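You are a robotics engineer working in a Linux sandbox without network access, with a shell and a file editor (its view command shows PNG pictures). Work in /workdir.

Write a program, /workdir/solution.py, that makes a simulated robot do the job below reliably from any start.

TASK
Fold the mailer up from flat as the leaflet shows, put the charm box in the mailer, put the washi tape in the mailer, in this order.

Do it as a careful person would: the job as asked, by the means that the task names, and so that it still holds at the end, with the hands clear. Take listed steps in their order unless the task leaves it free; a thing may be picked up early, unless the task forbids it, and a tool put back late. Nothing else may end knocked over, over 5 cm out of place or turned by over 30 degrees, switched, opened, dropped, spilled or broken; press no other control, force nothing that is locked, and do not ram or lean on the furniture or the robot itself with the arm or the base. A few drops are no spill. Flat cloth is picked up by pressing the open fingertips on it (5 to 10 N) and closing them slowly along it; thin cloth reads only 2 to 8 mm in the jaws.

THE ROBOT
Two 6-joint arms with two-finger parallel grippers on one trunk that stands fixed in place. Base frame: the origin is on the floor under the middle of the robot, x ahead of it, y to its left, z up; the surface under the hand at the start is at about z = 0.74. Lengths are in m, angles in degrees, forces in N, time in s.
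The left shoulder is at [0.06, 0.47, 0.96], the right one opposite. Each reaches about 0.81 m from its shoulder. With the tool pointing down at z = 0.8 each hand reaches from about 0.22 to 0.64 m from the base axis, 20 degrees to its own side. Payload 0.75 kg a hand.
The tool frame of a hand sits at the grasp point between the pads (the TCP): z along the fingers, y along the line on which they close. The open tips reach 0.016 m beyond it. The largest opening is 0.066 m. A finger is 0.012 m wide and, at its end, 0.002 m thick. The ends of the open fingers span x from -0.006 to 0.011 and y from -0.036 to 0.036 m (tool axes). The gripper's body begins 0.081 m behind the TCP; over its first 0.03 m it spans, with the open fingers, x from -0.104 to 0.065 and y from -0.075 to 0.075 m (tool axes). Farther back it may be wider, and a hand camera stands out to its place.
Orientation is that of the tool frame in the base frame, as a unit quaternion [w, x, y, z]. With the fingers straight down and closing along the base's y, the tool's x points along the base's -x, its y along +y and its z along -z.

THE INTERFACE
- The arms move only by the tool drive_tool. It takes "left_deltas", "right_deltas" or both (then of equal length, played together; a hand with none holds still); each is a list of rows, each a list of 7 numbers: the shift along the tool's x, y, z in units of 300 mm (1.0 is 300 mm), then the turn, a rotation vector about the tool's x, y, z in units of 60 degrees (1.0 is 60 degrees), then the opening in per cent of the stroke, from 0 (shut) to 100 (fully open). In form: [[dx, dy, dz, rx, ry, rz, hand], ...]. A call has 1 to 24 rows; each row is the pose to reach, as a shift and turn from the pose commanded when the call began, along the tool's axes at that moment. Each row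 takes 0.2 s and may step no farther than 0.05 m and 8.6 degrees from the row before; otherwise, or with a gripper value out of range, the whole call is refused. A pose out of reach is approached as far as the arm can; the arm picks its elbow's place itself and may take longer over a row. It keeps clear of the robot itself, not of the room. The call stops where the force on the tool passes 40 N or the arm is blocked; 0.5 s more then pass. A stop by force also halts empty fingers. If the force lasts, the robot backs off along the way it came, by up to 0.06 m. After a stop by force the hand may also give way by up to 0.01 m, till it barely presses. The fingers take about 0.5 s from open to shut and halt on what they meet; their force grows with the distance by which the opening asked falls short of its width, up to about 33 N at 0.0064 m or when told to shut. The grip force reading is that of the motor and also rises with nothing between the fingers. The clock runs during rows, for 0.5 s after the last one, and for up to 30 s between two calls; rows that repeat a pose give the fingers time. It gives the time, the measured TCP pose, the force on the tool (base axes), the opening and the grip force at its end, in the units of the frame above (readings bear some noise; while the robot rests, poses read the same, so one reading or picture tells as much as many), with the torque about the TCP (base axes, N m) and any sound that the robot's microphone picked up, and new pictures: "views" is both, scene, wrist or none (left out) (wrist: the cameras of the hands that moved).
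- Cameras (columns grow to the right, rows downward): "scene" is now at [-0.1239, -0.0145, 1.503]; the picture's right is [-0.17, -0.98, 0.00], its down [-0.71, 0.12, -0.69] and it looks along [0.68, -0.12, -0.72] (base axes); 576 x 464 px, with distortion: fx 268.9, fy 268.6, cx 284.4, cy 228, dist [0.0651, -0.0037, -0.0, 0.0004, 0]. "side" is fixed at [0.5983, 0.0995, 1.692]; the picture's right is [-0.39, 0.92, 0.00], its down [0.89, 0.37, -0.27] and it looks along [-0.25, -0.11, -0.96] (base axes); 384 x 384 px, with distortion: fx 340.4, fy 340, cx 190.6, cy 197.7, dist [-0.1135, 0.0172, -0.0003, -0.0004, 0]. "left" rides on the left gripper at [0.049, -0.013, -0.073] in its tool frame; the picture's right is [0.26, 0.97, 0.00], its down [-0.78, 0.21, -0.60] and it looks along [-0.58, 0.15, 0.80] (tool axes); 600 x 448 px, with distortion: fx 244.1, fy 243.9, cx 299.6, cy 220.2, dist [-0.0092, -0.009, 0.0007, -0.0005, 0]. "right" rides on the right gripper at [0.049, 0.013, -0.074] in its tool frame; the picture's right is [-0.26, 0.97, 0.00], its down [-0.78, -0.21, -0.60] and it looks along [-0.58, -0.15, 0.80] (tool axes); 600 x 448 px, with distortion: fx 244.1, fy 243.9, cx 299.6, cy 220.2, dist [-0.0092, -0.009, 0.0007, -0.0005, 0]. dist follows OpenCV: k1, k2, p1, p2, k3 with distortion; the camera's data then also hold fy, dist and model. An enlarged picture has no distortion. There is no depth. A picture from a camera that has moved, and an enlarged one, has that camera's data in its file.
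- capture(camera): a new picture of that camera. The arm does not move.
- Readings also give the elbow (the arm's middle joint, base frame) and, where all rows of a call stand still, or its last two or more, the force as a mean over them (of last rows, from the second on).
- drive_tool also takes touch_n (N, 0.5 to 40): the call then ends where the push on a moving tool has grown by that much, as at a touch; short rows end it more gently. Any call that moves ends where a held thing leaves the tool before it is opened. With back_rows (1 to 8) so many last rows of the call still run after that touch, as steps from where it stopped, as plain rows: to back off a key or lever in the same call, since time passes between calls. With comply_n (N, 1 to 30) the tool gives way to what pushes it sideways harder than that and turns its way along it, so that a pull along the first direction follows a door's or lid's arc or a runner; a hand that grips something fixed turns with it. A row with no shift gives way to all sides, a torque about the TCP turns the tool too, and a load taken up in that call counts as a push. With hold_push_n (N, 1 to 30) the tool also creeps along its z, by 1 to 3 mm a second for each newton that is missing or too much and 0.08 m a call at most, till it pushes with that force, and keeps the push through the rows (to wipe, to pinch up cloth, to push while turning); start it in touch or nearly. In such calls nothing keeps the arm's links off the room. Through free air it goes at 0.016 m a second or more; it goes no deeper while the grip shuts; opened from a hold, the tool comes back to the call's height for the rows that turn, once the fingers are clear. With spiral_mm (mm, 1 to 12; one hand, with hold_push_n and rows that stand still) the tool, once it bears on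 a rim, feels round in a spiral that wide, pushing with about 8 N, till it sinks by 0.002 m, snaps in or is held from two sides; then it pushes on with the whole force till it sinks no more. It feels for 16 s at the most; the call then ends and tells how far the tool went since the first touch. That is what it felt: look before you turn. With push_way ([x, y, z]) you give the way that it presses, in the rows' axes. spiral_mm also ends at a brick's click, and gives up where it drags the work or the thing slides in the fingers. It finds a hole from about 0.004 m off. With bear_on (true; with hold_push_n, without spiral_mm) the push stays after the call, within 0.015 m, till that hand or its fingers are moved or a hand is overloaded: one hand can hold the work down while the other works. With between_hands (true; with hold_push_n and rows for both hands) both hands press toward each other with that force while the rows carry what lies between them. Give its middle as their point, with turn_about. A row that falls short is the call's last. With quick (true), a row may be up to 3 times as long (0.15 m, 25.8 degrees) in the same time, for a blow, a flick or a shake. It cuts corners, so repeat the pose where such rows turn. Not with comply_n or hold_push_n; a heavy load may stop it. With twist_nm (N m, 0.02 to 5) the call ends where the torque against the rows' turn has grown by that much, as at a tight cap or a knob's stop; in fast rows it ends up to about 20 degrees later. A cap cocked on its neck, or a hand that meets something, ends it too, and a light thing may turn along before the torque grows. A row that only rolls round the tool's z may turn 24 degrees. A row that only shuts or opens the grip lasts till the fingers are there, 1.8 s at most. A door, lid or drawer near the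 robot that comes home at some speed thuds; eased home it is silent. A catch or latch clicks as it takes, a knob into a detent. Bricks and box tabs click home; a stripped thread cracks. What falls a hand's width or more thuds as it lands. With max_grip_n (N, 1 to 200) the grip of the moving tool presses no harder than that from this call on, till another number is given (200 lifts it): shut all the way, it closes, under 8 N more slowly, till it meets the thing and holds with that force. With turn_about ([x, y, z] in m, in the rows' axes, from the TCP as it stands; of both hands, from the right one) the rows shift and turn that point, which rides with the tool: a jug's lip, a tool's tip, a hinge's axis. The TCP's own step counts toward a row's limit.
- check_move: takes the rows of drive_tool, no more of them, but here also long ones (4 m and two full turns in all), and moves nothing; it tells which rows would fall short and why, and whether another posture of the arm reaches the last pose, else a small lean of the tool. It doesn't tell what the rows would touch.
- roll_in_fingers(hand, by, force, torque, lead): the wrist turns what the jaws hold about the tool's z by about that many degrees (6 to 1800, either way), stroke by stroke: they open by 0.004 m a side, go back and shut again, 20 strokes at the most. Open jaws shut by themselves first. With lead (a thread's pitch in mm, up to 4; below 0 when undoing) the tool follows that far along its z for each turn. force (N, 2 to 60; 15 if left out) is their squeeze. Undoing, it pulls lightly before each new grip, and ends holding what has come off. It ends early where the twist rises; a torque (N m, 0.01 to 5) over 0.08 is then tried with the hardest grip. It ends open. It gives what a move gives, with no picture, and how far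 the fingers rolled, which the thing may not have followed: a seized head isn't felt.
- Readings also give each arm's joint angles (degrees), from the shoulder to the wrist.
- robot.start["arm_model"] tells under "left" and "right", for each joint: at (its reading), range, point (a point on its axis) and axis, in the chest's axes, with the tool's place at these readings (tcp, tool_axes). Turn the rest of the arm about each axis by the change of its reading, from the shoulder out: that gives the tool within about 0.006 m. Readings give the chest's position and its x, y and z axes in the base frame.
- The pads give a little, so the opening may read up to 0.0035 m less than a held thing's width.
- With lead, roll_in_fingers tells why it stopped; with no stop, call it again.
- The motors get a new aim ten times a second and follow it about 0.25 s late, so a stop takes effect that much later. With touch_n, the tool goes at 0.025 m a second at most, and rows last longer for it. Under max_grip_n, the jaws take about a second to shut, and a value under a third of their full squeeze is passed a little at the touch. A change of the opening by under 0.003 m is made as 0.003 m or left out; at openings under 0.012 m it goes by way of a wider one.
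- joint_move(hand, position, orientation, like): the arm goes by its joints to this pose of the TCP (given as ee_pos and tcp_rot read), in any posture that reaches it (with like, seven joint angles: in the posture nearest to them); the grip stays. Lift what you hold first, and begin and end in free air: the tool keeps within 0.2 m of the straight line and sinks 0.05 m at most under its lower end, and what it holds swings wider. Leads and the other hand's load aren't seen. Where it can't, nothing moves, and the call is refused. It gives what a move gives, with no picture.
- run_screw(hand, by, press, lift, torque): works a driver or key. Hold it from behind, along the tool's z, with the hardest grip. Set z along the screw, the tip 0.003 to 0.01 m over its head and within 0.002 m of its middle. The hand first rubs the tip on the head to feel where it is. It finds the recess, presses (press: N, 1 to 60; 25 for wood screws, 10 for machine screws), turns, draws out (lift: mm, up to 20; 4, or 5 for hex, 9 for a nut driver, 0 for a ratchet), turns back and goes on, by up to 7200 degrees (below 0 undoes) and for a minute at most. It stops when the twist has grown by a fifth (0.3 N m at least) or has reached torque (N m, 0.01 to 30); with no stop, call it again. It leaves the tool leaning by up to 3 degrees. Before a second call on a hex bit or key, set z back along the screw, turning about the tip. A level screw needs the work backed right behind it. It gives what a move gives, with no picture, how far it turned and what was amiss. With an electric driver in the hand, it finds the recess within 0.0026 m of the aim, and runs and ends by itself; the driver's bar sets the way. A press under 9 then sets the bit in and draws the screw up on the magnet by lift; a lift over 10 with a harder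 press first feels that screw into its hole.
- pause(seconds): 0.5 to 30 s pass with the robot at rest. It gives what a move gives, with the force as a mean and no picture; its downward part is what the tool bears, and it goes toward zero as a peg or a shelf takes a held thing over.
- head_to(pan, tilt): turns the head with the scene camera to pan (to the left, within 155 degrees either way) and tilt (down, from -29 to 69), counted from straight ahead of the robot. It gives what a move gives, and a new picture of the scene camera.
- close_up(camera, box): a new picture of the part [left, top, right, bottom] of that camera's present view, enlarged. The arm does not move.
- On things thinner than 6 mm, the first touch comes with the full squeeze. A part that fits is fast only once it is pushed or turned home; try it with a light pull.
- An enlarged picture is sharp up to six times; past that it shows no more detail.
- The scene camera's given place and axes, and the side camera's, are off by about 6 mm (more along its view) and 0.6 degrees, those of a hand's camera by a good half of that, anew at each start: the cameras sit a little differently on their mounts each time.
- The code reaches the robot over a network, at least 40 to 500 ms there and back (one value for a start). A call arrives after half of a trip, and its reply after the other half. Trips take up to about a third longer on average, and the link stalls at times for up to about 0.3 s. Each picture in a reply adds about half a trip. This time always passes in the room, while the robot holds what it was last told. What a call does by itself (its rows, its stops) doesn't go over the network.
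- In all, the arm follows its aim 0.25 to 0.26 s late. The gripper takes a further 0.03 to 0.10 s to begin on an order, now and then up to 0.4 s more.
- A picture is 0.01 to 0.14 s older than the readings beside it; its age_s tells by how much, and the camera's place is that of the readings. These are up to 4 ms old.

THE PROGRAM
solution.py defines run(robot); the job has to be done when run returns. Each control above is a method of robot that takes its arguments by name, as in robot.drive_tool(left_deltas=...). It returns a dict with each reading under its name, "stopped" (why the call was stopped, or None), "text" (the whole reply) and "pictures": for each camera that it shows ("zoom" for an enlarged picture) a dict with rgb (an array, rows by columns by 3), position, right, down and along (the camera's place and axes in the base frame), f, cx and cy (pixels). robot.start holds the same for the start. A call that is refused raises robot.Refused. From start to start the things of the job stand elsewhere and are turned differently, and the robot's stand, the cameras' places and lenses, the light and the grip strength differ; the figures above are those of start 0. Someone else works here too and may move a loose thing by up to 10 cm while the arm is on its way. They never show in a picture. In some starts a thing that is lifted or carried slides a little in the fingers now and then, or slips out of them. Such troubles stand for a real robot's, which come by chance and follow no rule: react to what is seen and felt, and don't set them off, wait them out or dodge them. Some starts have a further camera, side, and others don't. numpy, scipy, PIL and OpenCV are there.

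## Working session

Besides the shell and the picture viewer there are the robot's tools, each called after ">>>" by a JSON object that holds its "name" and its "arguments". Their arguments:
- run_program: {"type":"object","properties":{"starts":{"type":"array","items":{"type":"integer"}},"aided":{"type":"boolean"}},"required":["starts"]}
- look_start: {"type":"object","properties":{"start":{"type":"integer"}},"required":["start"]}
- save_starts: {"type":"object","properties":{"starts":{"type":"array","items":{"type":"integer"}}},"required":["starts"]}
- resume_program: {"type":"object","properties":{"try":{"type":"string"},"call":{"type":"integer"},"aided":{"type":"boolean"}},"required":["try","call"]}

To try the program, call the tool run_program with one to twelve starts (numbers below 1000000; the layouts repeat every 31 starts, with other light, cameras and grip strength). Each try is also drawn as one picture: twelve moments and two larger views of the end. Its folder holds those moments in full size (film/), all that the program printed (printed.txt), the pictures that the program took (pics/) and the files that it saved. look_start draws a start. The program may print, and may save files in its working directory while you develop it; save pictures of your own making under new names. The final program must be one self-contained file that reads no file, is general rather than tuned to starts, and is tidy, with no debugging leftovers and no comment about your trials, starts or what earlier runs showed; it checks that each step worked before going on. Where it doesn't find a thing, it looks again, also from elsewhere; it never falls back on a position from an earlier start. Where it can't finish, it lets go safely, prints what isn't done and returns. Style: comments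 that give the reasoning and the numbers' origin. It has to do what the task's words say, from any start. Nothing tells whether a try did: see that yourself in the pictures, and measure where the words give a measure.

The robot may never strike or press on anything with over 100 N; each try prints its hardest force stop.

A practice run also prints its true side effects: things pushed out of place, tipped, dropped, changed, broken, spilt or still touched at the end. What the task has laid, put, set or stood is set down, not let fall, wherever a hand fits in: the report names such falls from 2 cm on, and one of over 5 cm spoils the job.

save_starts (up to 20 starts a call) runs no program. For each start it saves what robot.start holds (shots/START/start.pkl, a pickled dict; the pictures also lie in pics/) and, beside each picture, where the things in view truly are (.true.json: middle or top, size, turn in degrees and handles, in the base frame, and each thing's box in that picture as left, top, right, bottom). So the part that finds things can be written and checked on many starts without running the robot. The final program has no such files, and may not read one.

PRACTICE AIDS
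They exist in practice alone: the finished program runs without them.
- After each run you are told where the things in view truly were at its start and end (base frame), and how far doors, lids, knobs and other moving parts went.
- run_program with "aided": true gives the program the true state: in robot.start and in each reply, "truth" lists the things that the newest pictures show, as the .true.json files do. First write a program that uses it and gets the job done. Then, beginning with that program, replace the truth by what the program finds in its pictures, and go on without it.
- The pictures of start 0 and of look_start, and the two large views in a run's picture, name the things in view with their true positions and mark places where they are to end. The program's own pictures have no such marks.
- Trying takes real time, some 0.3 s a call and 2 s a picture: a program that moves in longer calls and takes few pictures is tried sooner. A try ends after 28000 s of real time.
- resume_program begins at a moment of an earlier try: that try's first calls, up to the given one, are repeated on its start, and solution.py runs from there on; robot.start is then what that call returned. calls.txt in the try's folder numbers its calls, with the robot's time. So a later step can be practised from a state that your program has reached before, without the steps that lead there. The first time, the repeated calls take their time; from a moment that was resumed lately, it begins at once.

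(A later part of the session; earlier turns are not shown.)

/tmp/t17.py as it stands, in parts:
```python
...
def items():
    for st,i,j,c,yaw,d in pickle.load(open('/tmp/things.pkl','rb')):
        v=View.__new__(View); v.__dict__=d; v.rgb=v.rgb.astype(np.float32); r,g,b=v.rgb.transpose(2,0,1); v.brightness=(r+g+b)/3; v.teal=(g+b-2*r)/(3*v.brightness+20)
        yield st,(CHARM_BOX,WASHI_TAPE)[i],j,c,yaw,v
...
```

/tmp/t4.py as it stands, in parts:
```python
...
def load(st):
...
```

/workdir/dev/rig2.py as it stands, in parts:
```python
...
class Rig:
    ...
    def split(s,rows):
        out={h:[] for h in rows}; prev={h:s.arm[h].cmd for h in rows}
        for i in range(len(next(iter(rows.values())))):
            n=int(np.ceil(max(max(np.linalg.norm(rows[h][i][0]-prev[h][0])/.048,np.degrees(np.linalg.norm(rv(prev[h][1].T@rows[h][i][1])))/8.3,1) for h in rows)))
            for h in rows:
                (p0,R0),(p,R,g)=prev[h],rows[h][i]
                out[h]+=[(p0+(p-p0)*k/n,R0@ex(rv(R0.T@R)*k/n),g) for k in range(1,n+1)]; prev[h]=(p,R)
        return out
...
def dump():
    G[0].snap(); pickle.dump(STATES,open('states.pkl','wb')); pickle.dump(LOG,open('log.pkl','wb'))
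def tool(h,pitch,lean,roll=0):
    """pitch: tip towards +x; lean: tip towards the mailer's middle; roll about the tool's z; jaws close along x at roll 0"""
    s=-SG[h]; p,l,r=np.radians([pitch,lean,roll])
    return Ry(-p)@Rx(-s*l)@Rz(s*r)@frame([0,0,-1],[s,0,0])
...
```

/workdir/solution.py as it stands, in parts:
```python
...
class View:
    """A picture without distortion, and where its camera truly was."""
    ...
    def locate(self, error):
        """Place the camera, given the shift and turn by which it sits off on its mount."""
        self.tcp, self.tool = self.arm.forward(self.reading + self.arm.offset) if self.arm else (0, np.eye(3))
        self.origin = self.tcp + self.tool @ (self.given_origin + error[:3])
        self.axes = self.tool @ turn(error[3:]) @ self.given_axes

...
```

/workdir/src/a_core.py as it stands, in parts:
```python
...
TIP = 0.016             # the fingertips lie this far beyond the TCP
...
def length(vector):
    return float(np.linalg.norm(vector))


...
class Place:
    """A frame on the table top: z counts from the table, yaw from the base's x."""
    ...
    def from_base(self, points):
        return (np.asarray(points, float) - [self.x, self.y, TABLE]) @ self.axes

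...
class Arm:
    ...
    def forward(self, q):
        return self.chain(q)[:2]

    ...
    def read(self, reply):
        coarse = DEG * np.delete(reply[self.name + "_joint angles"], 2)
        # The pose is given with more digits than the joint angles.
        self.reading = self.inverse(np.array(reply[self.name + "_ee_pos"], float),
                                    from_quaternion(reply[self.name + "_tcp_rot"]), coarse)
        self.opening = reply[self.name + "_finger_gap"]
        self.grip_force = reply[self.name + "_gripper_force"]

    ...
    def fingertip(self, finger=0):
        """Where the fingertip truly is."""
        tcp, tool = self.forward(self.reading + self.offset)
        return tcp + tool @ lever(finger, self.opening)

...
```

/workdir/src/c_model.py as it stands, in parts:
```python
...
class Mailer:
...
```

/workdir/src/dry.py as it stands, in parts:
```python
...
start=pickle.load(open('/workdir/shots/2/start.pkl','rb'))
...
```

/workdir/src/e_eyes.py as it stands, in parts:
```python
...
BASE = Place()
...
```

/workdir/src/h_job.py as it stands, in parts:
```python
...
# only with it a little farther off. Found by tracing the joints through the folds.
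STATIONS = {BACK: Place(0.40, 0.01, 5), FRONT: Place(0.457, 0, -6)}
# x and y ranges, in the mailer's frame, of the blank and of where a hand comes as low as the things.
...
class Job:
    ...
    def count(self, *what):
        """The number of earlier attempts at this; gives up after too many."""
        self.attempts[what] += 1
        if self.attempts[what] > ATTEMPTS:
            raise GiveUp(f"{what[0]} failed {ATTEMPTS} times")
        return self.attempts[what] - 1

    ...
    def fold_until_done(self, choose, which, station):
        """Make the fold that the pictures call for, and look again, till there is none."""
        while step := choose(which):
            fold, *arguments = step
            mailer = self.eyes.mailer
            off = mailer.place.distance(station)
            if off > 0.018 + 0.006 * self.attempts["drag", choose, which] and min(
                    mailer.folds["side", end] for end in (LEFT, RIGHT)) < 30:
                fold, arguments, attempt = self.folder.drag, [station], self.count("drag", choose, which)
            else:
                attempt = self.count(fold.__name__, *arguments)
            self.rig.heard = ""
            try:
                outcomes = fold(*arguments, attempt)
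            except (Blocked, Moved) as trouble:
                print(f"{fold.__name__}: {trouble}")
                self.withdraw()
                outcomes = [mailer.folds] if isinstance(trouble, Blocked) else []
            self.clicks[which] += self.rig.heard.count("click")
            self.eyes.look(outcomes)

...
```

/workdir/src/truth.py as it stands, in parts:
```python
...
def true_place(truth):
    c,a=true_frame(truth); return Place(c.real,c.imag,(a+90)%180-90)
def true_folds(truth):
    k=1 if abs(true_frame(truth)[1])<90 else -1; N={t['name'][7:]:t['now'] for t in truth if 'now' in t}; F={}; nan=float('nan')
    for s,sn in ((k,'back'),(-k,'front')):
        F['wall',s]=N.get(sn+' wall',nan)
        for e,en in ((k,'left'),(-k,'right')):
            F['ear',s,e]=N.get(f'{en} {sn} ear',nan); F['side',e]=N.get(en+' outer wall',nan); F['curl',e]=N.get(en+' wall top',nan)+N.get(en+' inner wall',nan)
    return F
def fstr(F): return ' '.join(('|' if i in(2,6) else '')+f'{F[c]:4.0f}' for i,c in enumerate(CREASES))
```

```bash
cd /workdir/src; cat > z_dev.py <<'E'


# ================================================================ development only
import pickle, base64, time, traceback
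RESUME = None
STOP_AFTER = None
_run = run
_log = open('log.txt', 'w')
def say(*a):
    print(*a, file=_log, flush=True)
def mm(v): return '(' + ' '.join(f'{1000 * x:.0f}' for x in v) + ')'
def pstr(p): return f'({1000 * p.x:.1f} {1000 * p.y:.1f} {p.yaw:.1f})'
class Tap:
    def __init__(s, robot):
        s.r = robot; s.start = robot.start; s.Refused = robot.Refused; s.n = 0; s.truth = robot.start.get('truth'); s.job = None
        s.t = 0; s.calls = []
    def __getattr__(s, name):
        def f(**k):
            s.n += 1
            try: r = getattr(s.r, name)(**k)
            except s.Refused as e:
                say(f'  #{s.n} {name} REFUSED {e}'); raise
            s.truth = r.get('truth', s.truth); s.t = r.get('t', s.t)
            s.calls.append((s.n, name, k, {a: b for a, b in r.items() if a not in ('pictures', 'text')}))
            if name == 'drive_tool' and s.job:
                line = f'  #{s.n} t={s.t:.0f} {len(k.get("left_deltas") or k.get("right_deltas"))}r'
                place = s.job.eyes.mailer.place if s.job.eyes.mailer else BASE
                for arm in s.job.rig.arms.values():
                    if arm.name + '_deltas' in k:
                        arm.read(r); tcp, tool = arm.forward(arm.q)
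                        err = (arm.fingertip() - (tcp + TIP * tool[:, 2])) @ place.axes
                        line += f' {arm.name[0].upper()}{mm(place.from_base(arm.fingertip()))} e{mm(err)} g{1000 * arm.opening:.1f}/{arm.grip_force:.1f} F{length(r[arm.name + "_force"]):.0f}'
                if s.truth and s.job.eyes.mailer:
                    try: line += ' ' + fstr(true_folds(s.truth))
                    except Exception: pass
                odd = [l for l in r['text'].split('\n') if not re.match(r'(t:|left|right|chest|head pan|truth)', l)]
                say(line, r['stopped'] or '', *odd)
            return r
        return f
def picture_of(view): return view.meta
_view_init = View.__init__
def _init(self, picture, error, arm=None):
    _view_init(self, picture, error, arm)
    self.meta = dict(n=TAP.n, hand=arm and arm.hand, reading=arm and arm.reading, offset=arm and arm.offset.copy(), error=np.array(error))
View.__init__ = _init
def plain(m): return (astuple(m.place), dict(m.folds))
def state(job):
    return dict(n=TAP.n, arms={h: {k: getattr(a, k) for k in ('offset', 'mount', 'q', 'lag', 'push', 'command', 'gap', 'asked_gap')} for h, a in job.rig.arms.items()},
                scene_error=job.eyes.scene_error, mailer=plain(job.eyes.mailer), stations={k: astuple(p) for k, p in job.stations.items()},
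                attempts=dict(job.attempts), clicks=dict(job.clicks))
STATES, FITS = {}, []
_fit = fit_mailer
def fit_mailer(views, guesses, creases=()):
    t0 = time.process_time(); m, wrong = _fit(views, guesses, creases)
    FITS.append(dict(views=[v.meta for v in views], guesses=[plain(g) for g in guesses], creases=list(creases), result=plain(m), wrong=wrong, truth=TAP.truth))
    line = f' {"LOOK" if len(views) > 1 else "conf"} #{TAP.n} {pstr(m.place)} wrong {wrong:.3f} cpu {time.process_time() - t0:.1f}'
    try:
        p = true_place(TAP.truth); line += f' err({1000 * (m.place.x - p.x):.1f} {1000 * (m.place.y - p.y):.1f} {m.place.yaw - p.yaw:.1f})'
        if len(views) > 1: line += f'\n     est  {fstr(m.folds)}\n     true {fstr(true_folds(TAP.truth))}'
    except Exception:
        if len(views) > 1: line += f'\n     est  {fstr(m.folds)}'
    say(line); return m, wrong
_find = find_thing
def find_thing(view, kind, near=None):
    th = _find(view, kind, near); line = f' find #{TAP.n} {kind.name} ' + (f'{pstr(th.place)} edge={th.on_edge}' if th else 'None')
    FITS.append(dict(views=[view.meta], kind=kind.name, near=near and astuple(near), truth=TAP.truth))
    for t in TAP.truth or []:
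        if t['name'] == kind.name: line += f' true {mm(t["centre"])} yaw {t["yaw"]} tilt {t["tilt"]}'
    say(line); return th
_cal = calibrate
def calibrate(*a):
    e, p, sh = _cal(*a); line = f' CAL {pstr(p)} shares min {min(sh):.2f} p10 {np.percentile(sh, 10):.2f}'
    if TAP.truth: line += ' true ' + pstr(true_place(TAP.truth))
    say(line); return e, p, sh
class Enough(Exception): pass
def traced(cls, name):
    f = getattr(cls, name)
    def g(self, *a, **k):
        if TAP.job.eyes.mailer: STATES[TAP.n] = state(TAP.job)
        say(f'{name} {[x for x in a if isinstance(x, (int, Place, Kind, Thing))]} after #{TAP.n} t={TAP.t}')
        if STOP_AFTER and STOP_AFTER(name, a): raise Enough
        try: return f(self, *a, **k)
        except Exception as e:
            say(f' !! {name}: {type(e).__name__} {e}'); raise
    g.__name__ = name; setattr(cls, name, g)
for _n in ('drag', 'lift_ear', 'crank_wall', 'flatten_ear', 'fold_wall', 'tuck_ear', 'lift_side_wall', 'roll_side_wall', 'seat_tabs'): traced(Folder, _n)
traced(Carrier, 'carry'); traced(Job, 'withdraw'); traced(Job, 'make_room'); traced(Job, 'pack')
_job_init = Job.__init__
def _jinit(self, robot):
    _job_init(self, robot); TAP.job = self
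    if RESUME:
        S = pickle.loads(base64.b64decode(RESUME)); TAP.n += S['n']
        for h, d in S['arms'].items(): self.rig.arms[h].__dict__.update(d)
        self.eyes.scene_error = S['scene_error']; self.eyes.scene.locate(S['scene_error'])
        self.eyes.mailer = Mailer(Place(*S['mailer'][0]), S['mailer'][1]); self.stations = {k: Place(*p) for k, p in S['stations'].items()}
        self.attempts.update({k: min(v, 1) - 1 if k[0] != 'fold_wall' else v for k, v in S['attempts'].items()}); self.clicks.update(S['clicks'])
        self.eyes.calibrate = lambda: None
        if any(v > 5 for v in S['mailer'][1].values()): self.make_room = lambda: None
Job.__init__ = _jinit
def run(robot):
    global TAP
    TAP = Tap(robot)
    try: _run(TAP)
    except Enough: pass
    except Exception:
        say(traceback.format_exc()); print(traceback.format_exc()[-600:])
    finally:
        say(f'END #{TAP.n} t={TAP.t}')
        pickle.dump(dict(states=STATES, fits=FITS, calls=TAP.calls), open('dev.pkl', 'wb'))
E
cat > dev.sh <<'E'
#!/bin/bash
# usage: dev.sh [RUN CALL] ; extra python in $EXTRA
cd /workdir/src; cat a_core.py b_see.py c_model.py d_things.py e_eyes.py f_fold.py g_pack.py h_job.py truth.py z_dev.py > /workdir/solution.py
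if [ -n "$1" ]; then python3 - >> /workdir/solution.py <<P
import pickle,base64,glob
S=pickle.load(open(glob.glob('/workdir/runs/$1*')[0]+'/dev.pkl','rb'))['states']
print('RESUME=%r'%base64.b64encode(pickle.dumps(S[$2])))
P
fi
echo "$EXTRA" >> /workdir/solution.py
python3 -m py_compile /workdir/solution.py
E
chmod +x dev.sh
python3 - <<'E'
import re
p='/workdir/src/h_job.py'; s=open(p).read()
s=s.replace('self.attempts["drag", choose, which]','self.attempts["drag", choose.__name__, which]').replace('self.count("drag", choose, which)','self.count("drag", choose.__name__, which)')
s=s.replace('BACK: Place(0.40, 0.01, 5)','BACK: Place(0.397, 0.012, 6)')
open(p,'w').write(s)
E
./dev.sh; cat dry.py
```

```text
import pickle,sys,types
exec(''.join(open('/workdir/src/'+f).read() for f in 'a_core.py b_see.py c_model.py d_things.py e_eyes.py f_fold.py g_pack.py h_job.py'.split()))
start=pickle.load(open('/workdir/shots/2/start.pkl','rb'))
class DRig(Rig):
    def __init__(s): s.arms={h:Arm(h,start) for h in (1,-1)}; s.heard=''; s.n=0
    def play(s,rows,carrying,options):
        rows=s.within_limits(rows); s.n+=len(next(iter(rows.values())))
        for h,p in rows.items(): a=s.arms[h]; a.command=p[-1][:2]; a.opening=.002; a.grip_force=min(9,.7*length(a.push))
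old=Arm.command_for; Q=[]
def cf(s,q,push,tip):
    r=old(s,q,push,tip); Q.append((s.hand,s.inverse(*r,q),q)); return r
Arm.command_for=cf
def trial(name,args,place,folds={}):
    g=DRig(); e=types.SimpleNamespace(mailer=Mailer(place,{**dict.fromkeys(CREASES,0.),**folds}),confirm=lambda:None)
    g.move(place,{h:[Aim((0,.2*h,.14),jaws_across(h,20,10),swing=True)] for h in (1,-1)}); Q.clear(); g.n=0
    getattr(Folder(g,e),name)(*args,0)
    g.move(place,{h:[Aim((0,.2*h,.14),jaws_across(h,20,10),swing=True)] for h in (1,-1)},step=.04)
    q=np.array([x[2] for x in Q])/DEG
    return q[:,1].max(),q[:,2].min(),q[:,4].min(),q[:,4].max(),np.abs(q[:,[3,5]]).max(),g.n
def steps(side):
    w={('wall',side):25,('ear',side,1):22}
    S=[('lift_ear',(side,),{}),('crank_wall',(side,),{}),('flatten_ear',(side,),w),('fold_wall',(side,),w)]
    if side<0: S+=[('tuck_ear',(s,e),{}) for e in (1,-1) for s in (1,-1)]+[(n,(e,),{}) for e in (1,-1) for n in('lift_side_wall','roll_side_wall','seat_tabs')]
    return S
if __name__=='__main__':
  for side in (1,-1):
    S=steps(side); p=STATIONS[side]
    for n,a,f in S: print(n,a,np.round(trial(n,a,p,f)))
    for k,d in (('x',-.015),('x',.015),('y',-.03),('y',.03),('yaw',-5),('yaw',5)):
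        R=np.array([trial(n,a,p.changed(k,d),f) for n,a,f in S]); print('  ',k,d,'q1max %.0f %s'%(R[:,0].max(),S[R[:,0].argmax()][:2]),'q4min %.0f %s'%(R[:,2].min(),S[R[:,2].argmin()][:2]))
```

>>> {"name": "run_program", "arguments": {"starts": [0,2,3,7], "aided": true}}

```text
start 0: the program ran to its end; ended at 807 s after 382 calls; force stops 2, the hardest at 40 N; side effects: none; picture: runs/050_start0/film.png
truly, at the start (base frame, m): mailer middle [0.406, 0.003, 0.741], turned -105.0 degrees; charm box middle [0.522, 0.284, 0.753], turned 86.0 degrees; mailer inside top [0.41, 0.002, 0.743], turned -105.0 degrees; washi tape middle [0.509, -0.24, 0.75], turned 11.0 degrees; mailer right wall top middle [0.36, -0.165, 0.741], turned to 0.0 degrees (shut 90.0, open 0.0); mailer right outer wall middle [0.369, -0.132, 0.741], turned to 0.0 degrees (shut 90.0, open 0.0); mailer right inner wall middle [0.351, -0.198, 0.741], turned to 0.0 degrees (shut 90.0, open 0.0); mailer right back ear middle [0.464, -0.152, 0.741], turned to 0.0 degrees (shut 90.0, open 0.0); mailer right front ear middle [0.277, -0.101, 0.741], turned to 0.0 degrees (shut 90.0, open 0.0); mailer left front ear middle [0.348, 0.159, 0.741], turned to 0.0 degrees (shut 90.0, open 0.0); mailer front wall middle [0.312, 0.029, 0.741], turned to 0.0 degrees (shut 90.0, open 0.0); mailer left outer wall middle [0.443, 0.138, 0.741], turned to 0.0 degrees (shut 90.0, open 0.0); mailer back wall middle [0.501, -0.023, 0.741], turned to 0.0 degrees (shut 90.0, open 0.0); mailer left wall top middle [0.452, 0.172, 0.741], turned to 0.0 degrees (shut 90.0, open 0.0); sequin pot middle [0.58, -0.28, 0.759], turned -90.0 degrees; mailer left inner wall middle [0.461, 0.205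, 0.741], turned to 0.0 degrees (shut 90.0, open 0.0)
truly, at the end (base frame, m): mailer middle [0.475, 0.051, 0.741], turned -95.0 degrees; charm box middle [0.577, 0.369, 0.753], turned 87.0 degrees; mailer inside top [0.478, 0.051, 0.743], turned -95.0 degrees; washi tape middle [0.489, -0.307, 0.75], turned 14.0 degrees; mailer left inner wall middle [0.487, 0.184, 0.822], turned to 59.3 degrees (shut 90.0, open 0.0); mailer left wall top middle [0.489, 0.2, 0.793], turned to 15.0 degrees (shut 90.0, open 0.0); mailer left front ear middle [0.438, 0.159, 0.779], turned to 91.2 degrees (shut 90.0, open 0.0); mailer left outer wall middle [0.487, 0.179, 0.766], turned to 50.6 degrees (shut 90.0, open 0.0); mailer left back ear middle [0.524, 0.151, 0.775], turned to 90.3 degrees (shut 90.0, open 0.0); mailer right inner wall middle [0.455, -0.157, 0.742], turned to -0.1 degrees (shut 90.0, open 0.0); mailer right wall top middle [0.458, -0.123, 0.742], turned to 0.7 degrees (shut 90.0, open 0.0); mailer right front ear middle [0.419, -0.048, 0.779], turned to 92.5 degrees (shut 90.0, open 0.0); sequin pot middle [0.58, -0.28, 0.759], turned -90.0 degrees; mailer front wall middle [0.399, 0.058, 0.772], turned to 73.7 degrees (shut 90.0, open 0.0); mailer right outer wall middle [0.461, -0.088, 0.742], turned to 0.1 degrees (shut 90.0, open 0.0); mailer right back ear middle [0.504, -0.058, 0.775], turned to 89.4 degrees (shut 90.0, open 0.0)
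truly, parts that move: mailer right wall top turns from 90 (shut) to 0 (open) degrees: 0 at the start, 0 to 1 on the way, 0.7 at the end; mailer right outer wall turns from 90 (shut) to 0 (open) degrees: 0 at the start, -0.1 to 0.8 on the way, 0.1 at the end; mailer right inner wall turns from 90 (shut) to 0 (open) degrees: 0 at the start, -0.1 to 0 on the way, -0.1 at the end; mailer right back ear turns from 90 (shut) to 0 (open) degrees: 0 at the start, -70.9 to 172 on the way, 89.4 at the end; mailer right front ear turns from 90 (shut) to 0 (open) degrees: 0 at the start, -4.7 to 172 on the way, 92.5 at the end; mailer left front ear turns from 90 (shut) to 0 (open) degrees: 0 at the start, -4.3 to 172 on the way, 91.2 at the end; mailer front wall turns from 90 (shut) to 0 (open) degrees: 0 at the start, -0.1 to 137.1 on the way, 73.7 at the end; mailer left outer wall turns from 90 (shut) to 0 (open) degrees: 0 at the start, -0.1 to 91 on the way, 50.6 at the end
fold_wall: stopped in row 13 (right hand): the force on the tool passed its limit at 40 N (the readings are from after the stop); the commanded pose is now the measured one
drag: stopped in row 3 (left hand): the force on the tool passed its limit at 40 N (the readings are from after the stop); the commanded pose is now the measured one
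drag: the mailer has been moved
Stopped: drag failed 5 times. Not done: fold the mailer, put the charm box in, put the washi tape in.

start 2: the program ran to its end; ended at 754 s after 308 calls; force stops 1, the hardest at 40 N; side effects: none; picture: runs/050_start2/film.png
truly, at the start (base frame, m): mailer middle [0.482, -0.019, 0.741], turned -91.0 degrees; charm box middle [0.616, 0.357, 0.753], turned 58.0 degrees; mailer inside top [0.486, -0.019, 0.743], turned -91.0 degrees; washi tape middle [0.471, -0.331, 0.75], turned 118.0 degrees; mailer right front ear middle [0.382, -0.151, 0.741], turned to 0.0 degrees (shut 90.0, open 0.0); mailer right outer wall middle [0.479, -0.159, 0.741], turned to 0.0 degrees (shut 90.0, open 0.0); mailer right wall top middle [0.478, -0.193, 0.741], turned to 0.0 degrees (shut 90.0, open 0.0); mailer front wall middle [0.384, -0.016, 0.741], turned to 0.0 degrees (shut 90.0, open 0.0); mailer right inner wall middle [0.477, -0.228, 0.741], turned to 0.0 degrees (shut 90.0, open 0.0); mailer right back ear middle [0.576, -0.156, 0.741], turned to 0.0 degrees (shut 90.0, open 0.0); sequin pot middle [0.58, -0.33, 0.759], turned -90.0 degrees; mailer left front ear middle [0.389, 0.119, 0.741], turned to 0.0 degrees (shut 90.0, open 0.0); mailer back wall middle [0.581, -0.021, 0.741], turned to 0.0 degrees (shut 90.0, open 0.0)
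truly, at the end (base frame, m): mailer middle [0.46, 0.012, 0.742], turned -95.0 degrees; charm box middle [0.616, 0.357, 0.753], turned 58.0 degrees; mailer inside top [0.464, 0.011, 0.743], turned -95.0 degrees; washi tape middle [0.471, -0.331, 0.75], turned 118.0 degrees; mailer left wall top middle [0.47, 0.117, 0.805], turned to 78.3 degrees (shut 90.0, open 0.0); mailer right inner wall middle [0.441, -0.197, 0.742], turned to -0.0 degrees (shut 90.0, open 0.0); mailer left front ear middle [0.431, 0.12, 0.773], turned to 89.5 degrees (shut 90.0, open 0.0); mailer right front ear middle [0.412, -0.089, 0.773], turned to 91.3 degrees (shut 90.0, open 0.0); mailer right wall top middle [0.444, -0.162, 0.742], turned to 0.2 degrees (shut 90.0, open 0.0); mailer left outer wall middle [0.47, 0.12, 0.773], turned to 89.1 degrees (shut 90.0, open 0.0); mailer left inner wall middle [0.469, 0.108, 0.776], turned to 91.1 degrees (shut 90.0, open 0.0); mailer right back ear middle [0.489, -0.095, 0.774], turned to 91.6 degrees (shut 90.0, open 0.0); mailer right outer wall middle [0.447, -0.128, 0.742], turned to -0.0 degrees (shut 90.0, open 0.0); mailer left back ear middle [0.508, 0.113, 0.774], turned to 89.5 degrees (shut 90.0, open 0.0); sequin pot middle [0.58, -0.33, 0.759], turned -90.0 degrees; mailer front wall middle [0.392, 0.018, 0.773], turned to 86.7 degrees (shut 90.0, open 0.0)
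truly, parts that move: mailer right front ear turns from 90 (shut) to 0 (open) degrees: 0 at the start, -78.1 to 172 on the way, 91.3 at the end; mailer right outer wall turns from 90 (shut) to 0 (open) degrees: 0 at the start, -0.1 to 0.4 on the way, -0 at the end; mailer right wall top turns from 90 (shut) to 0 (open) degrees: 0 at the start, 0 to 0.7 on the way, 0.2 at the end; mailer front wall turns from 90 (shut) to 0 (open) degrees: 0 at the start, 0 to 161.3 on the way, 86.7 at the end; mailer right inner wall turns from 90 (shut) to 0 (open) degrees: 0 at the start, -0.2 to 0 on the way, -0 at the end; mailer right back ear turns from 90 (shut) to 0 (open) degrees: 0 at the start, -76.8 to 172 on the way, 91.6 at the end; mailer left front ear turns from 90 (shut) to 0 (open) degrees: 0 at the start, -78.1 to 172 on the way, 89.5 at the end; mailer back wall turns from 90 (shut) to 0 (open) degrees: 0 at the start, 0 to 161 on the way, 86.5 at the end
crank_wall: stopped in row 3 (left hand): the force on the tool passed its limit at 40 N (the readings are from after the stop); the commanded pose is now the measured one
Stopped: seat_tabs failed 5 times. Not done: fold the mailer, put the charm box in, put the washi tape in.

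start 3: the program ran to its end; ended at 535 s after 247 calls; force stops 1, the hardest at 40 N; side effects: kit box is still touched; picture: runs/050_start3/film.png
truly, at the start (base frame, m): mailer middle [0.448, -0.043, 0.741], turned -94.0 degrees; charm box middle [0.389, 0.324, 0.753], turned 138.0 degrees; mailer inside top [0.452, -0.044, 0.743], turned -94.0 degrees; washi tape middle [0.384, -0.335, 0.75], turned -81.0 degrees; mailer right front ear middle [0.342, -0.171, 0.741], turned to 0.0 degrees (shut 90.0, open 0.0); mailer right wall top middle [0.436, -0.218, 0.741], turned to 0.0 degrees (shut 90.0, open 0.0); mailer right outer wall middle [0.438, -0.183, 0.741], turned to 0.0 degrees (shut 90.0, open 0.0); mailer right inner wall middle [0.433, -0.252, 0.741], turned to 0.0 degrees (shut 90.0, open 0.0); mailer left front ear middle [0.362, 0.098, 0.741], turned to 0.0 degrees (shut 90.0, open 0.0); mailer front wall middle [0.351, -0.036, 0.741], turned to 0.0 degrees (shut 90.0, open 0.0); mailer right back ear middle [0.535, -0.185, 0.741], turned to 0.0 degrees (shut 90.0, open 0.0); sequin pot middle [0.53, -0.33, 0.759], turned -90.0 degrees; mailer left outer wall middle [0.459, 0.096, 0.741], turned to 0.0 degrees (shut 90.0, open 0.0); mailer left wall top middle [0.461, 0.131, 0.741], turned to 0.0 degrees (shut 90.0, open 0.0); mailer left inner wall middle [0.464, 0.165, 0.741], turned to 0.0 degrees (shut 90.0, open 0.0); mailer back wall middle [0.546, -0.051, 0.741], turned to 0.0 degrees (shut 90.0, open 0.0)
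truly, at the end (base frame, m): mailer middle [0.235, 0.27, 0.801], turned -164.0 degrees; charm box middle [0.386, 0.375, 0.753], turned 138.0 degrees; mailer inside top [0.236, 0.266, 0.801], turned -164.0 degrees; washi tape middle [0.384, -0.335, 0.75], turned -81.0 degrees; mailer left wall top middle [0.355, 0.296, 0.806], turned to 74.6 degrees (shut 90.0, open 0.0); mailer back wall middle [0.265, 0.204, 0.82], turned to 86.6 degrees (shut 90.0, open 0.0); mailer left inner wall middle [0.337, 0.295, 0.782], turned to 104.5 degrees (shut 90.0, open 0.0); mailer left back ear middle [0.347, 0.259, 0.774], turned to 89.6 degrees (shut 90.0, open 0.0); mailer left outer wall middle [0.342, 0.297, 0.777], turned to 89.7 degrees (shut 90.0, open 0.0); mailer front wall middle [0.235, 0.336, 0.836], turned to 86.9 degrees (shut 90.0, open 0.0); mailer left front ear middle [0.331, 0.333, 0.783], turned to 89.6 degrees (shut 90.0, open 0.0); mailer right back ear middle [0.17, 0.207, 0.874], turned to 90.0 degrees (shut 90.0, open 0.0); mailer right front ear middle [0.153, 0.281, 0.883], turned to 89.8 degrees (shut 90.0, open 0.0); mailer right outer wall middle [0.12, 0.236, 0.872], turned to 11.8 degrees (shut 90.0, open 0.0); sequin pot middle [0.53, -0.33, 0.759], turned -90.0 degrees; mailer right wall top middle [0.095, 0.228, 0.895], turned to 0.3 degrees (shut 90.0, open 0.0)
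truly, parts that move: mailer right front ear turns from 90 (shut) to 0 (open) degrees: 0 at the start, -78.8 to 172 on the way, 89.8 at the end; mailer right wall top turns from 90 (shut) to 0 (open) degrees: 0 at the start, -1 to 2.6 on the way, 0.3 at the end; mailer right outer wall turns from 90 (shut) to 0 (open) degrees: 0 at the start, -14.9 to 13.5 on the way, 11.8 at the end; mailer right inner wall turns from 90 (shut) to 0 (open) degrees: 0 at the start, -1.1 to 1.1 on the way, 0.5 at the end; mailer left front ear turns from 90 (shut) to 0 (open) degrees: 0 at the start, -78.8 to 172 on the way, 89.6 at the end; mailer front wall turns from 90 (shut) to 0 (open) degrees: 0 at the start, 0 to 161.6 on the way, 86.9 at the end; mailer right back ear turns from 90 (shut) to 0 (open) degrees: 0 at the start, -75.7 to 172 on the way, 90 at the end; mailer left outer wall turns from 90 (shut) to 0 (open) degrees: 0 at the start, -0.1 to 90.5 on the way, 89.7 at the end
crank_wall: stopped in row 3 (left hand): the force on the tool passed its limit at 40 N (the readings are from after the stop); the commanded pose is now the measured one
Stopped: the mailer's shape cannot be made out. Not done: fold the mailer, put the charm box in, put the washi tape in.

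start 7: the program ran to its end; ended at 323 s after 157 calls; force stops 0; side effects: none; picture: runs/050_start7/film.png
truly, at the start (base frame, m): mailer middle [0.391, 0.027, 0.741], turned -96.0 degrees; charm box middle [0.479, 0.331, 0.753], turned -153.0 degrees; mailer inside top [0.394, 0.026, 0.743], turned -96.0 degrees; washi tape middle [0.432, -0.339, 0.75], turned -108.0 degrees; mailer left outer wall middle [0.405, 0.166, 0.741], turned to 0.0 degrees (shut 90.0, open 0.0); mailer left wall top middle [0.409, 0.2, 0.741], turned to 0.0 degrees (shut 90.0, open 0.0); mailer left inner wall middle [0.413, 0.235, 0.741], turned to 0.0 degrees (shut 90.0, open 0.0); mailer left front ear middle [0.309, 0.171, 0.741], turned to 0.0 degrees (shut 90.0, open 0.0); mailer left back ear middle [0.501, 0.15, 0.741], turned to 0.0 degrees (shut 90.0, open 0.0); mailer right wall top middle [0.372, -0.147, 0.741], turned to 0.0 degrees (shut 90.0, open 0.0); mailer right outer wall middle [0.376, -0.113, 0.741], turned to 0.0 degrees (shut 90.0, open 0.0); mailer front wall middle [0.293, 0.037, 0.741], turned to 0.0 degrees (shut 90.0, open 0.0); mailer right inner wall middle [0.368, -0.181, 0.741], turned to 0.0 degrees (shut 90.0, open 0.0); mailer right front ear middle [0.28, -0.097, 0.741], turned to 0.0 degrees (shut 90.0, open 0.0); mailer back wall middle [0.488, 0.016, 0.741], turned to 0.0 degrees (shut 90.0, open 0.0); mailer right back ear middle [0.472, -0.118, 0.741], turned to 0.0 degrees (shut 90.0, open 0.0)
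truly, at the end (base frame, m): mailer middle [0.4, 0.014, 0.742], turned -88.0 degrees; charm box middle [0.479, 0.394, 0.753], turned -155.0 degrees; mailer inside top [0.404, 0.014, 0.743], turned -88.0 degrees; washi tape middle [0.432, -0.339, 0.75], turned -108.0 degrees; mailer left inner wall middle [0.391, 0.223, 0.742], turned to -0.1 degrees (shut 90.0, open 0.0); mailer left back ear middle [0.475, 0.152, 0.768], turned to -7.1 degrees (shut 90.0, open 0.0); mailer left wall top middle [0.393, 0.189, 0.742], turned to 0.9 degrees (shut 90.0, open 0.0); mailer right inner wall middle [0.408, -0.195, 0.742], turned to 0.3 degrees (shut 90.0, open 0.0); sequin pot middle [0.53, -0.28, 0.759], turned -90.0 degrees; mailer right wall top middle [0.407, -0.161, 0.742], turned to 0.6 degrees (shut 90.0, open 0.0); mailer left outer wall middle [0.394, 0.154, 0.742], turned to 0.0 degrees (shut 90.0, open 0.0); mailer right back ear middle [0.488, -0.117, 0.767], turned to -11.6 degrees (shut 90.0, open 0.0); mailer right outer wall middle [0.405, -0.126, 0.742], turned to -0.0 degrees (shut 90.0, open 0.0); mailer left front ear middle [0.298, 0.145, 0.742], turned to 0.9 degrees (shut 90.0, open 0.0); mailer right front ear middle [0.309, -0.125, 0.742], turned to 0.6 degrees (shut 90.0, open 0.0); mailer back wall middle [0.478, 0.017, 0.771], turned to 68.3 degrees (shut 90.0, open 0.0)
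truly, parts that move: mailer left outer wall turns from 90 (shut) to 0 (open) degrees: 0 at the start, -0.1 to 0.4 on the way, 0 at the end; mailer left wall top turns from 90 (shut) to 0 (open) degrees: 0 at the start, 0 to 1.1 on the way, 0.9 at the end; mailer left inner wall turns from 90 (shut) to 0 (open) degrees: 0 at the start, -0.1 to 0 on the way, -0.1 at the end; mailer left front ear turns from 90 (shut) to 0 (open) degrees: 0 at the start, 0 to 1.1 on the way, 0.9 at the end; mailer left back ear turns from 90 (shut) to 0 (open) degrees: 0 at the start, -29.9 to 51.2 on the way, -7.1 at the end; mailer right wall top turns from 90 (shut) to 0 (open) degrees: 0 at the start, 0 to 0.8 on the way, 0.6 at the end; mailer right outer wall turns from 90 (shut) to 0 (open) degrees: 0 at the start, -0.5 to 0.1 on the way, -0 at the end; mailer front wall turns from 90 (shut) to 0 (open) degrees: 0 at the start, 0 to 0.1 on the way, 0.1 at the end
Stopped: crank_wall failed 5 times. Not done: fold the mailer, put the charm box in, put the washi tape in.
```

```bash
cd /workdir; cut -c1-210 runs/050_start2/log.txt | grep -v "^  #" | head -150
```

```text
 CAL (484.8 -25.3 -2.4) shares min 1.00 p10 1.00 true (482.4 -18.6 -1.3)
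make_room [] after #16 t=46.3
 find #18 charm box (626.4 345.2 -32.9) edge=False true (616 357 753) yaw 58.0 tilt 0
 find #19 charm box (625.8 345.6 -34.8) edge=False true (616 357 753) yaw 58.0 tilt 0
 find #21 washi tape (469.6 -336.8 -87.1) edge=False true (471 -331 750) yaw 118.0 tilt 0
 find #22 washi tape (468.6 -337.6 -88.1) edge=False true (471 -331 750) yaw 118.0 tilt 0
 LOOK #25 (484.8 -25.3 -2.4) wrong 0.004 cpu 0.1 err(2.4 -6.7 -1.0)
     est     0    0 |   0    0    0    0 |   0    0    0    0
     true  nan    0 |   0    0    0    0 |   0    0    0    0
drag [Place(x=0.397, y=0.012, yaw=6), 0] after #25 t=62.5
 conf #27 (484.8 -25.3 -2.4) wrong 0.004 cpu 0.0 err(2.4 -6.7 -1.0)
 LOOK #34 (409.6 9.4 5.2) wrong 0.003 cpu 0.1 err(3.1 -5.6 -0.9)
     est     0    0 |   0    0    0    0 |   0    0    0    0
     true  nan    0 |   0    0    0    0 |  -0   -0    0    0
lift_ear [1, 0] after #34 t=76.5
 conf #36 (410.0 9.4 5.3) wrong 0.003 cpu 0.0 err(3.4 -5.6 -0.7)
 LOOK #46 (411.0 8.8 4.8) wrong 0.004 cpu 0.3 err(3.0 -5.6 -1.0)
     est     0    0 |   4    0    0    0 |   0    0    0    0
     true  nan    0 |   5    0    0    0 |   0    0    0    0
lift_ear [1, 1] after #46 t=105.4
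 conf #48 (411.0 8.8 4.8) wrong 0.003 cpu 0.0 err(3.0 -5.6 -1.0)
 LOOK #58 (411.4 9.8 4.8) wrong 0.003 cpu 0.3 err(3.4 -5.6 -1.0)
     est     0    0 |  22    0    0    0 |   0    0    0    0
     true  nan    0 |  23    0    0    0 |   0    0    0    0
crank_wall [1, 0] after #58 t=133.8
 conf #60 (411.4 9.8 4.9) wrong 0.003 cpu 0.0 err(3.4 -5.6 -0.8)
 LOOK #68 (411.0 11.8 5.3) wrong 0.003 cpu 0.4 err(3.0 -5.6 -1.1)
     est    24    0 |  23    0    0    0 |   0    0    0    0
     true   23  nan |  23    0    0    0 |   0    0    0    0
flatten_ear [1, 0] after #68 t=161.7
 conf #70 (411.4 11.4 5.3) wrong 0.003 cpu 0.0 err(3.4 -6.0 -1.1)
 LOOK #75 (412.0 13.2 5.2) wrong 0.003 cpu 0.5 err(3.0 -5.5 -1.2)
     est    17    0 |   8    0    0    0 |   0    0    0    0
     true   18  nan |  10    0    0    0 |   0    0    0    0
fold_wall [1, 0] after #75 t=180.9
 conf #77 (412.0 13.2 5.3) wrong 0.003 cpu 0.0 err(3.0 -5.6 -0.9)
 LOOK #83 (409.0 14.8 6.8) wrong 0.003 cpu 0.7 err(3.0 -5.9 -1.1)
     est    79    0 | -24  -25    0    0 |   0    0    0    0
     true   79  nan | -23  -23    0    1 |   0    0    1    0
fold_wall [1, 1] after #83 t=206.2
 conf #85 (409.4 14.8 7.0) wrong 0.004 cpu 0.0 err(3.4 -5.8 -1.0)
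 LOOK #91 (410.0 16.8 7.2) wrong 0.003 cpu 0.6 err(3.5 -5.8 -1.0)
     est    89    0 | -39  -39    0    0 |   0    0    0    0
     true   88  nan | -38  -38    0    1 |   0    0    1    0
drag [Place(x=0.457, y=0, yaw=-6), 0] after #91 t=230.2
 conf #93 (410.4 16.8 7.2) wrong 0.003 cpu 0.0 err(3.8 -5.8 -1.0)
 LOOK #100 (463.0 -7.4 -6.2) wrong 0.003 cpu 0.1 err(2.6 -6.4 -1.1)
     est    89    0 | -39  -39    0    0 |   0    0    0    0
     true   88  nan | -38  -38    0    1 |   0   -0    1    0
lift_ear [-1, 0] after #100 t=244.4
 conf #102 (463.4 -7.4 -6.2) wrong 0.003 cpu 0.0 err(3.0 -6.4 -1.1)
 LOOK #112 (465.4 -10.8 -7.1) wrong 0.004 cpu 0.4 err(2.9 -6.3 -1.0)
     est    89    0 | -39  -39    3    0 |   0    0    0    0
     true   88  nan | -38  -38    4    1 |  -0    0    1    0
lift_ear [-1, 1] after #112 t=272.1
 conf #114 (465.4 -11.2 -7.1) wrong 0.003 cpu 0.0 err(3.0 -6.8 -0.9)
 LOOK #124 (464.8 -10.2 -7.1) wrong 0.003 cpu 0.3 err(2.8 -6.1 -1.3)
     est    89    0 | -39  -39   24    0 |   0    0    0    0
     true   88  nan | -38  -38   23    1 |   0    0    1    0
crank_wall [-1, 0] after #124 t=300.8
 conf #126 (464.8 -10.2 -7.0) wrong 0.003 cpu 0.0 err(2.8 -6.2 -1.1)
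 !! crank_wall: Blocked stopped in row 3 (left hand): the force on the tool passed its limit at 40 N (the readings are from after the stop); the commanded pose is now the measured one
withdraw [] after #128 t=312.6
 LOOK #131 (464.8 -10.6 -7.1) wrong 0.003 cpu 1.4 err(3.1 -6.4 -1.1)
     est    88    0 | -39  -40   24    1 |   0    0    0    0
     true   88  nan | -38  -38   23    1 |  -0    0    1    0
crank_wall [-1, 1] after #131 t=320.2
 conf #133 (464.8 -10.6 -7.0) wrong 0.003 cpu 0.0 err(3.0 -6.4 -0.9)
 LOOK #141 (467.2 -8.6 -7.3) wrong 0.004 cpu 0.4 err(2.2 -6.2 -0.9)
     est    88   24 | -39  -40   24    1 |   0    0    0    0
     true   88  nan | -38  -38   23    1 |   0    0    1    0
flatten_ear [-1, 0] after #141 t=350.0
 conf #143 (467.6 -8.6 -7.3) wrong 0.004 cpu 0.0 err(2.8 -6.2 -0.9)
 LOOK #148 (469.2 -6.2 -7.3) wrong 0.004 cpu 0.5 err(2.5 -6.5 -1.2)
     est    88   18 | -39  -40   11    1 |   0    0    0    0
     true   88  nan | -38  -38   10    1 |   0    0    1    0
fold_wall [-1, 0] after #148 t=369.5
 conf #150 (469.6 -6.2 -7.3) wrong 0.003 cpu 0.0 err(2.8 -6.6 -1.1)
 LOOK #156 (471.0 -6.2 -7.7) wrong 0.004 cpu 0.8 err(3.0 -6.5 -0.9)
     est    88   81 | -39  -40  -33  -34 |   0    0    0    0
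     true  nan   82 | -38  -38  -34  -34 |   0    0    1    0
fold_wall [-1, 1] after #156 t=394.8
 conf #158 (471.4 -6.6 -7.9) wrong 0.003 cpu 0.1 err(3.4 -6.8 -1.0)
 LOOK #164 (475.4 -5.6 -9.8) wrong 0.002 cpu 0.8 err(2.7 -7.3 -1.0)
     est    88   90 | -39  -40  -39  -40 |   0    0    0    0
     true  nan   89 | -38  -38  -39  -39 |   0    0    1    0
drag [Place(x=0.457, y=0, yaw=-6), 0] after #164 t=419.4
 conf #166 (475.4 -5.6 -9.8) wrong 0.002 cpu 0.0 err(2.8 -7.2 -0.9)
 LOOK #173 (462.4 -0.2 -6.4) wrong 0.001 cpu 0.2 err(2.9 -6.1 -0.9)
     est    88   90 | -39  -40  -39  -40 |   0    0    0    0
     true  nan   89 | -38  -38  -39  -39 |  -0   -0    1    1
tuck_ear [1, 1, 0] after #173 t=432.6
 conf #175 (462.4 -0.6 -6.2) wrong 0.002 cpu 0.1 err(2.8 -6.6 -0.8)
 LOOK #184 (462.4 -0.2 -6.2) wrong 0.001 cpu 0.4 err(3.1 -6.7 -1.1)
     est    88   90 |  93  -40  -39  -40 |   0    0    0    0
     true  nan   89 |  92  -38  -39  -39 |   0    0    1    1
tuck_ear [-1, 1, 0] after #184 t=463.6
 conf #186 (462.4 -0.2 -6.2) wrong 0.003 cpu 0.0 err(3.0 -6.6 -1.0)
 LOOK #195 (462.4 -0.2 -6.4) wrong 0.019 cpu 0.4 err(2.9 -6.1 -0.9)
     est    88   90 |  93  -40   93  -40 |   0    0    0    0
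     true  nan   87 |  92  -38   91  -39 |   0    0    1    1
tuck_ear [1, -1, 0] after #195 t=495.2
 conf #197 (463.0 0.2 -6.4) wrong 0.010 cpu 0.1 err(3.4 -5.8 -1.0)
 LOOK #206 (461.4 0.8 -6.2) wrong 0.018 cpu 0.4 err(2.3 -6.2 -1.0)
     est    88   90 |  93   93   93  -40 |   0    0    0    0
     true  nan   87 |  92   92   91  -39 |   0    0    1    1
tuck_ear [-1, -1, 0] after #206 t=526.9
 conf #208 (462.8 0.8 -6.1) wrong 0.004 cpu 0.1 err(3.8 -6.2 -0.8)
 LOOK #217 (461.4 0.8 -6.4) wrong 0.019 cpu 0.4 err(3.1 -6.1 -0.9)
     est    88   90 |  93   93   93   95 |   0    0    0    0
     true  nan   87 |  92   92   91   92 |   0   -0    0    1
lift_side_wall [1, 0] after #217 t=558.5
 conf #219 (461.8 0.8 -6.2) wrong 0.016 cpu 0.1 err(3.4 -6.2 -0.8)
 LOOK #229 (461.0 0.2 -6.7) wrong 0.020 cpu 0.5 err(2.7 -6.2 -1.1)
     est    88   90 |  93   93   93   95 |   0    0    9    0
     true  nan   87 |  92   92   91   92 |   0    0   10    1
 LOOK #231 (461.4 0.2 -6.7) wrong 0.001 cpu 1.9 err(3.1 -6.2 -1.1)
     est    87   87 |  93   92   93   93 |   0    0    8    0
     true  nan   87 |  92   92   91   92 |   0    0   10    1
lift_side_wall [1, 1] after #231 t=590.7
 conf #233 (461.4 0.2 -6.5) wrong 0.003 cpu 0.1 err(3.2 -6.2 -0.9)
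 LOOK #243 (461.8 2.6 -6.2) wrong 0.001 cpu 0.5 err(2.7 -6.4 -1.0)
     est    87   87 |  93   92   93   93 |  18    0   12    0
     true  nan   87 |  92   92   91   92 |  17    0   15    1
roll_side_wall [1, 0] after #243 t=621.9
 conf #245 (461.8 2.6 -6.1) wrong 0.002 cpu 0.1 err(2.8 -6.4 -0.8)
 LOOK #254 (463.2 6.0 -6.2) wrong 0.002 cpu 0.6 err(3.1 -6.0 -1.0)
     est    87   87 |  93   92   93   93 |  90    0  183    0
     true  nan   87 |  90   92   90   92 |  89    0  172    0
seat_tabs [1, 0] after #254 t=654.1
 conf #256 (463.2 6.0 -6.1) wrong 0.001 cpu 0.1 err(3.2 -6.0 -0.8)
 LOOK #262 (463.2 5.6 -6.2) wrong 0.001 cpu 0.5 err(3.1 -6.4 -1.0)
     est    87   87 |  93   92   93   93 |  90    0  183    0
     true  nan   87 |  90   92   90   92 |  89   -0  172    0
seat_tabs [1, 1] after #262 t=666.8
 conf #264 (463.2 6.0 -6.2) wrong 0.001 cpu 0.1 err(3.2 -6.0 -1.0)
 LOOK #273 (463.2 5.6 -6.2) wrong 0.001 cpu 0.5 err(3.1 -6.1 -0.9)
     est    87   87 |  93   92   93   93 |  90    0  183    0
     true  nan   87 |  90   92   90   92 |  89    0  171    0
seat_tabs [1, 2] after #273 t=686.2
 conf #275 (463.6 6.0 -6.2) wrong 0.001 cpu 0.1 err(3.6 -5.8 -1.0)
 LOOK #284 (463.2 5.6 -6.2) wrong 0.001 cpu 0.4 err(3.1 -6.4 -1.0)
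     est    87   87 |  93   92   93   93 |  90    0  183    0
     true  nan   87 |  90   92   90   91 |  89    0  171    0
seat_tabs [1, 3] after #284 t=705.6
 conf #286 (463.6 6.0 -6.2) wrong 0.002 cpu 0.1 err(3.6 -6.0 -1.0)
 LOOK #295 (463.2 5.6 -6.2) wrong 0.001 cpu 0.4 err(3.1 -6.1 -0.9)
     est    87   87 |  93   92   93   93 |  90    0  183    0
     true  nan   87 |  90   92   90   91 |  89    0  170    0
seat_tabs [1, 4] after #295 t=725.8
```

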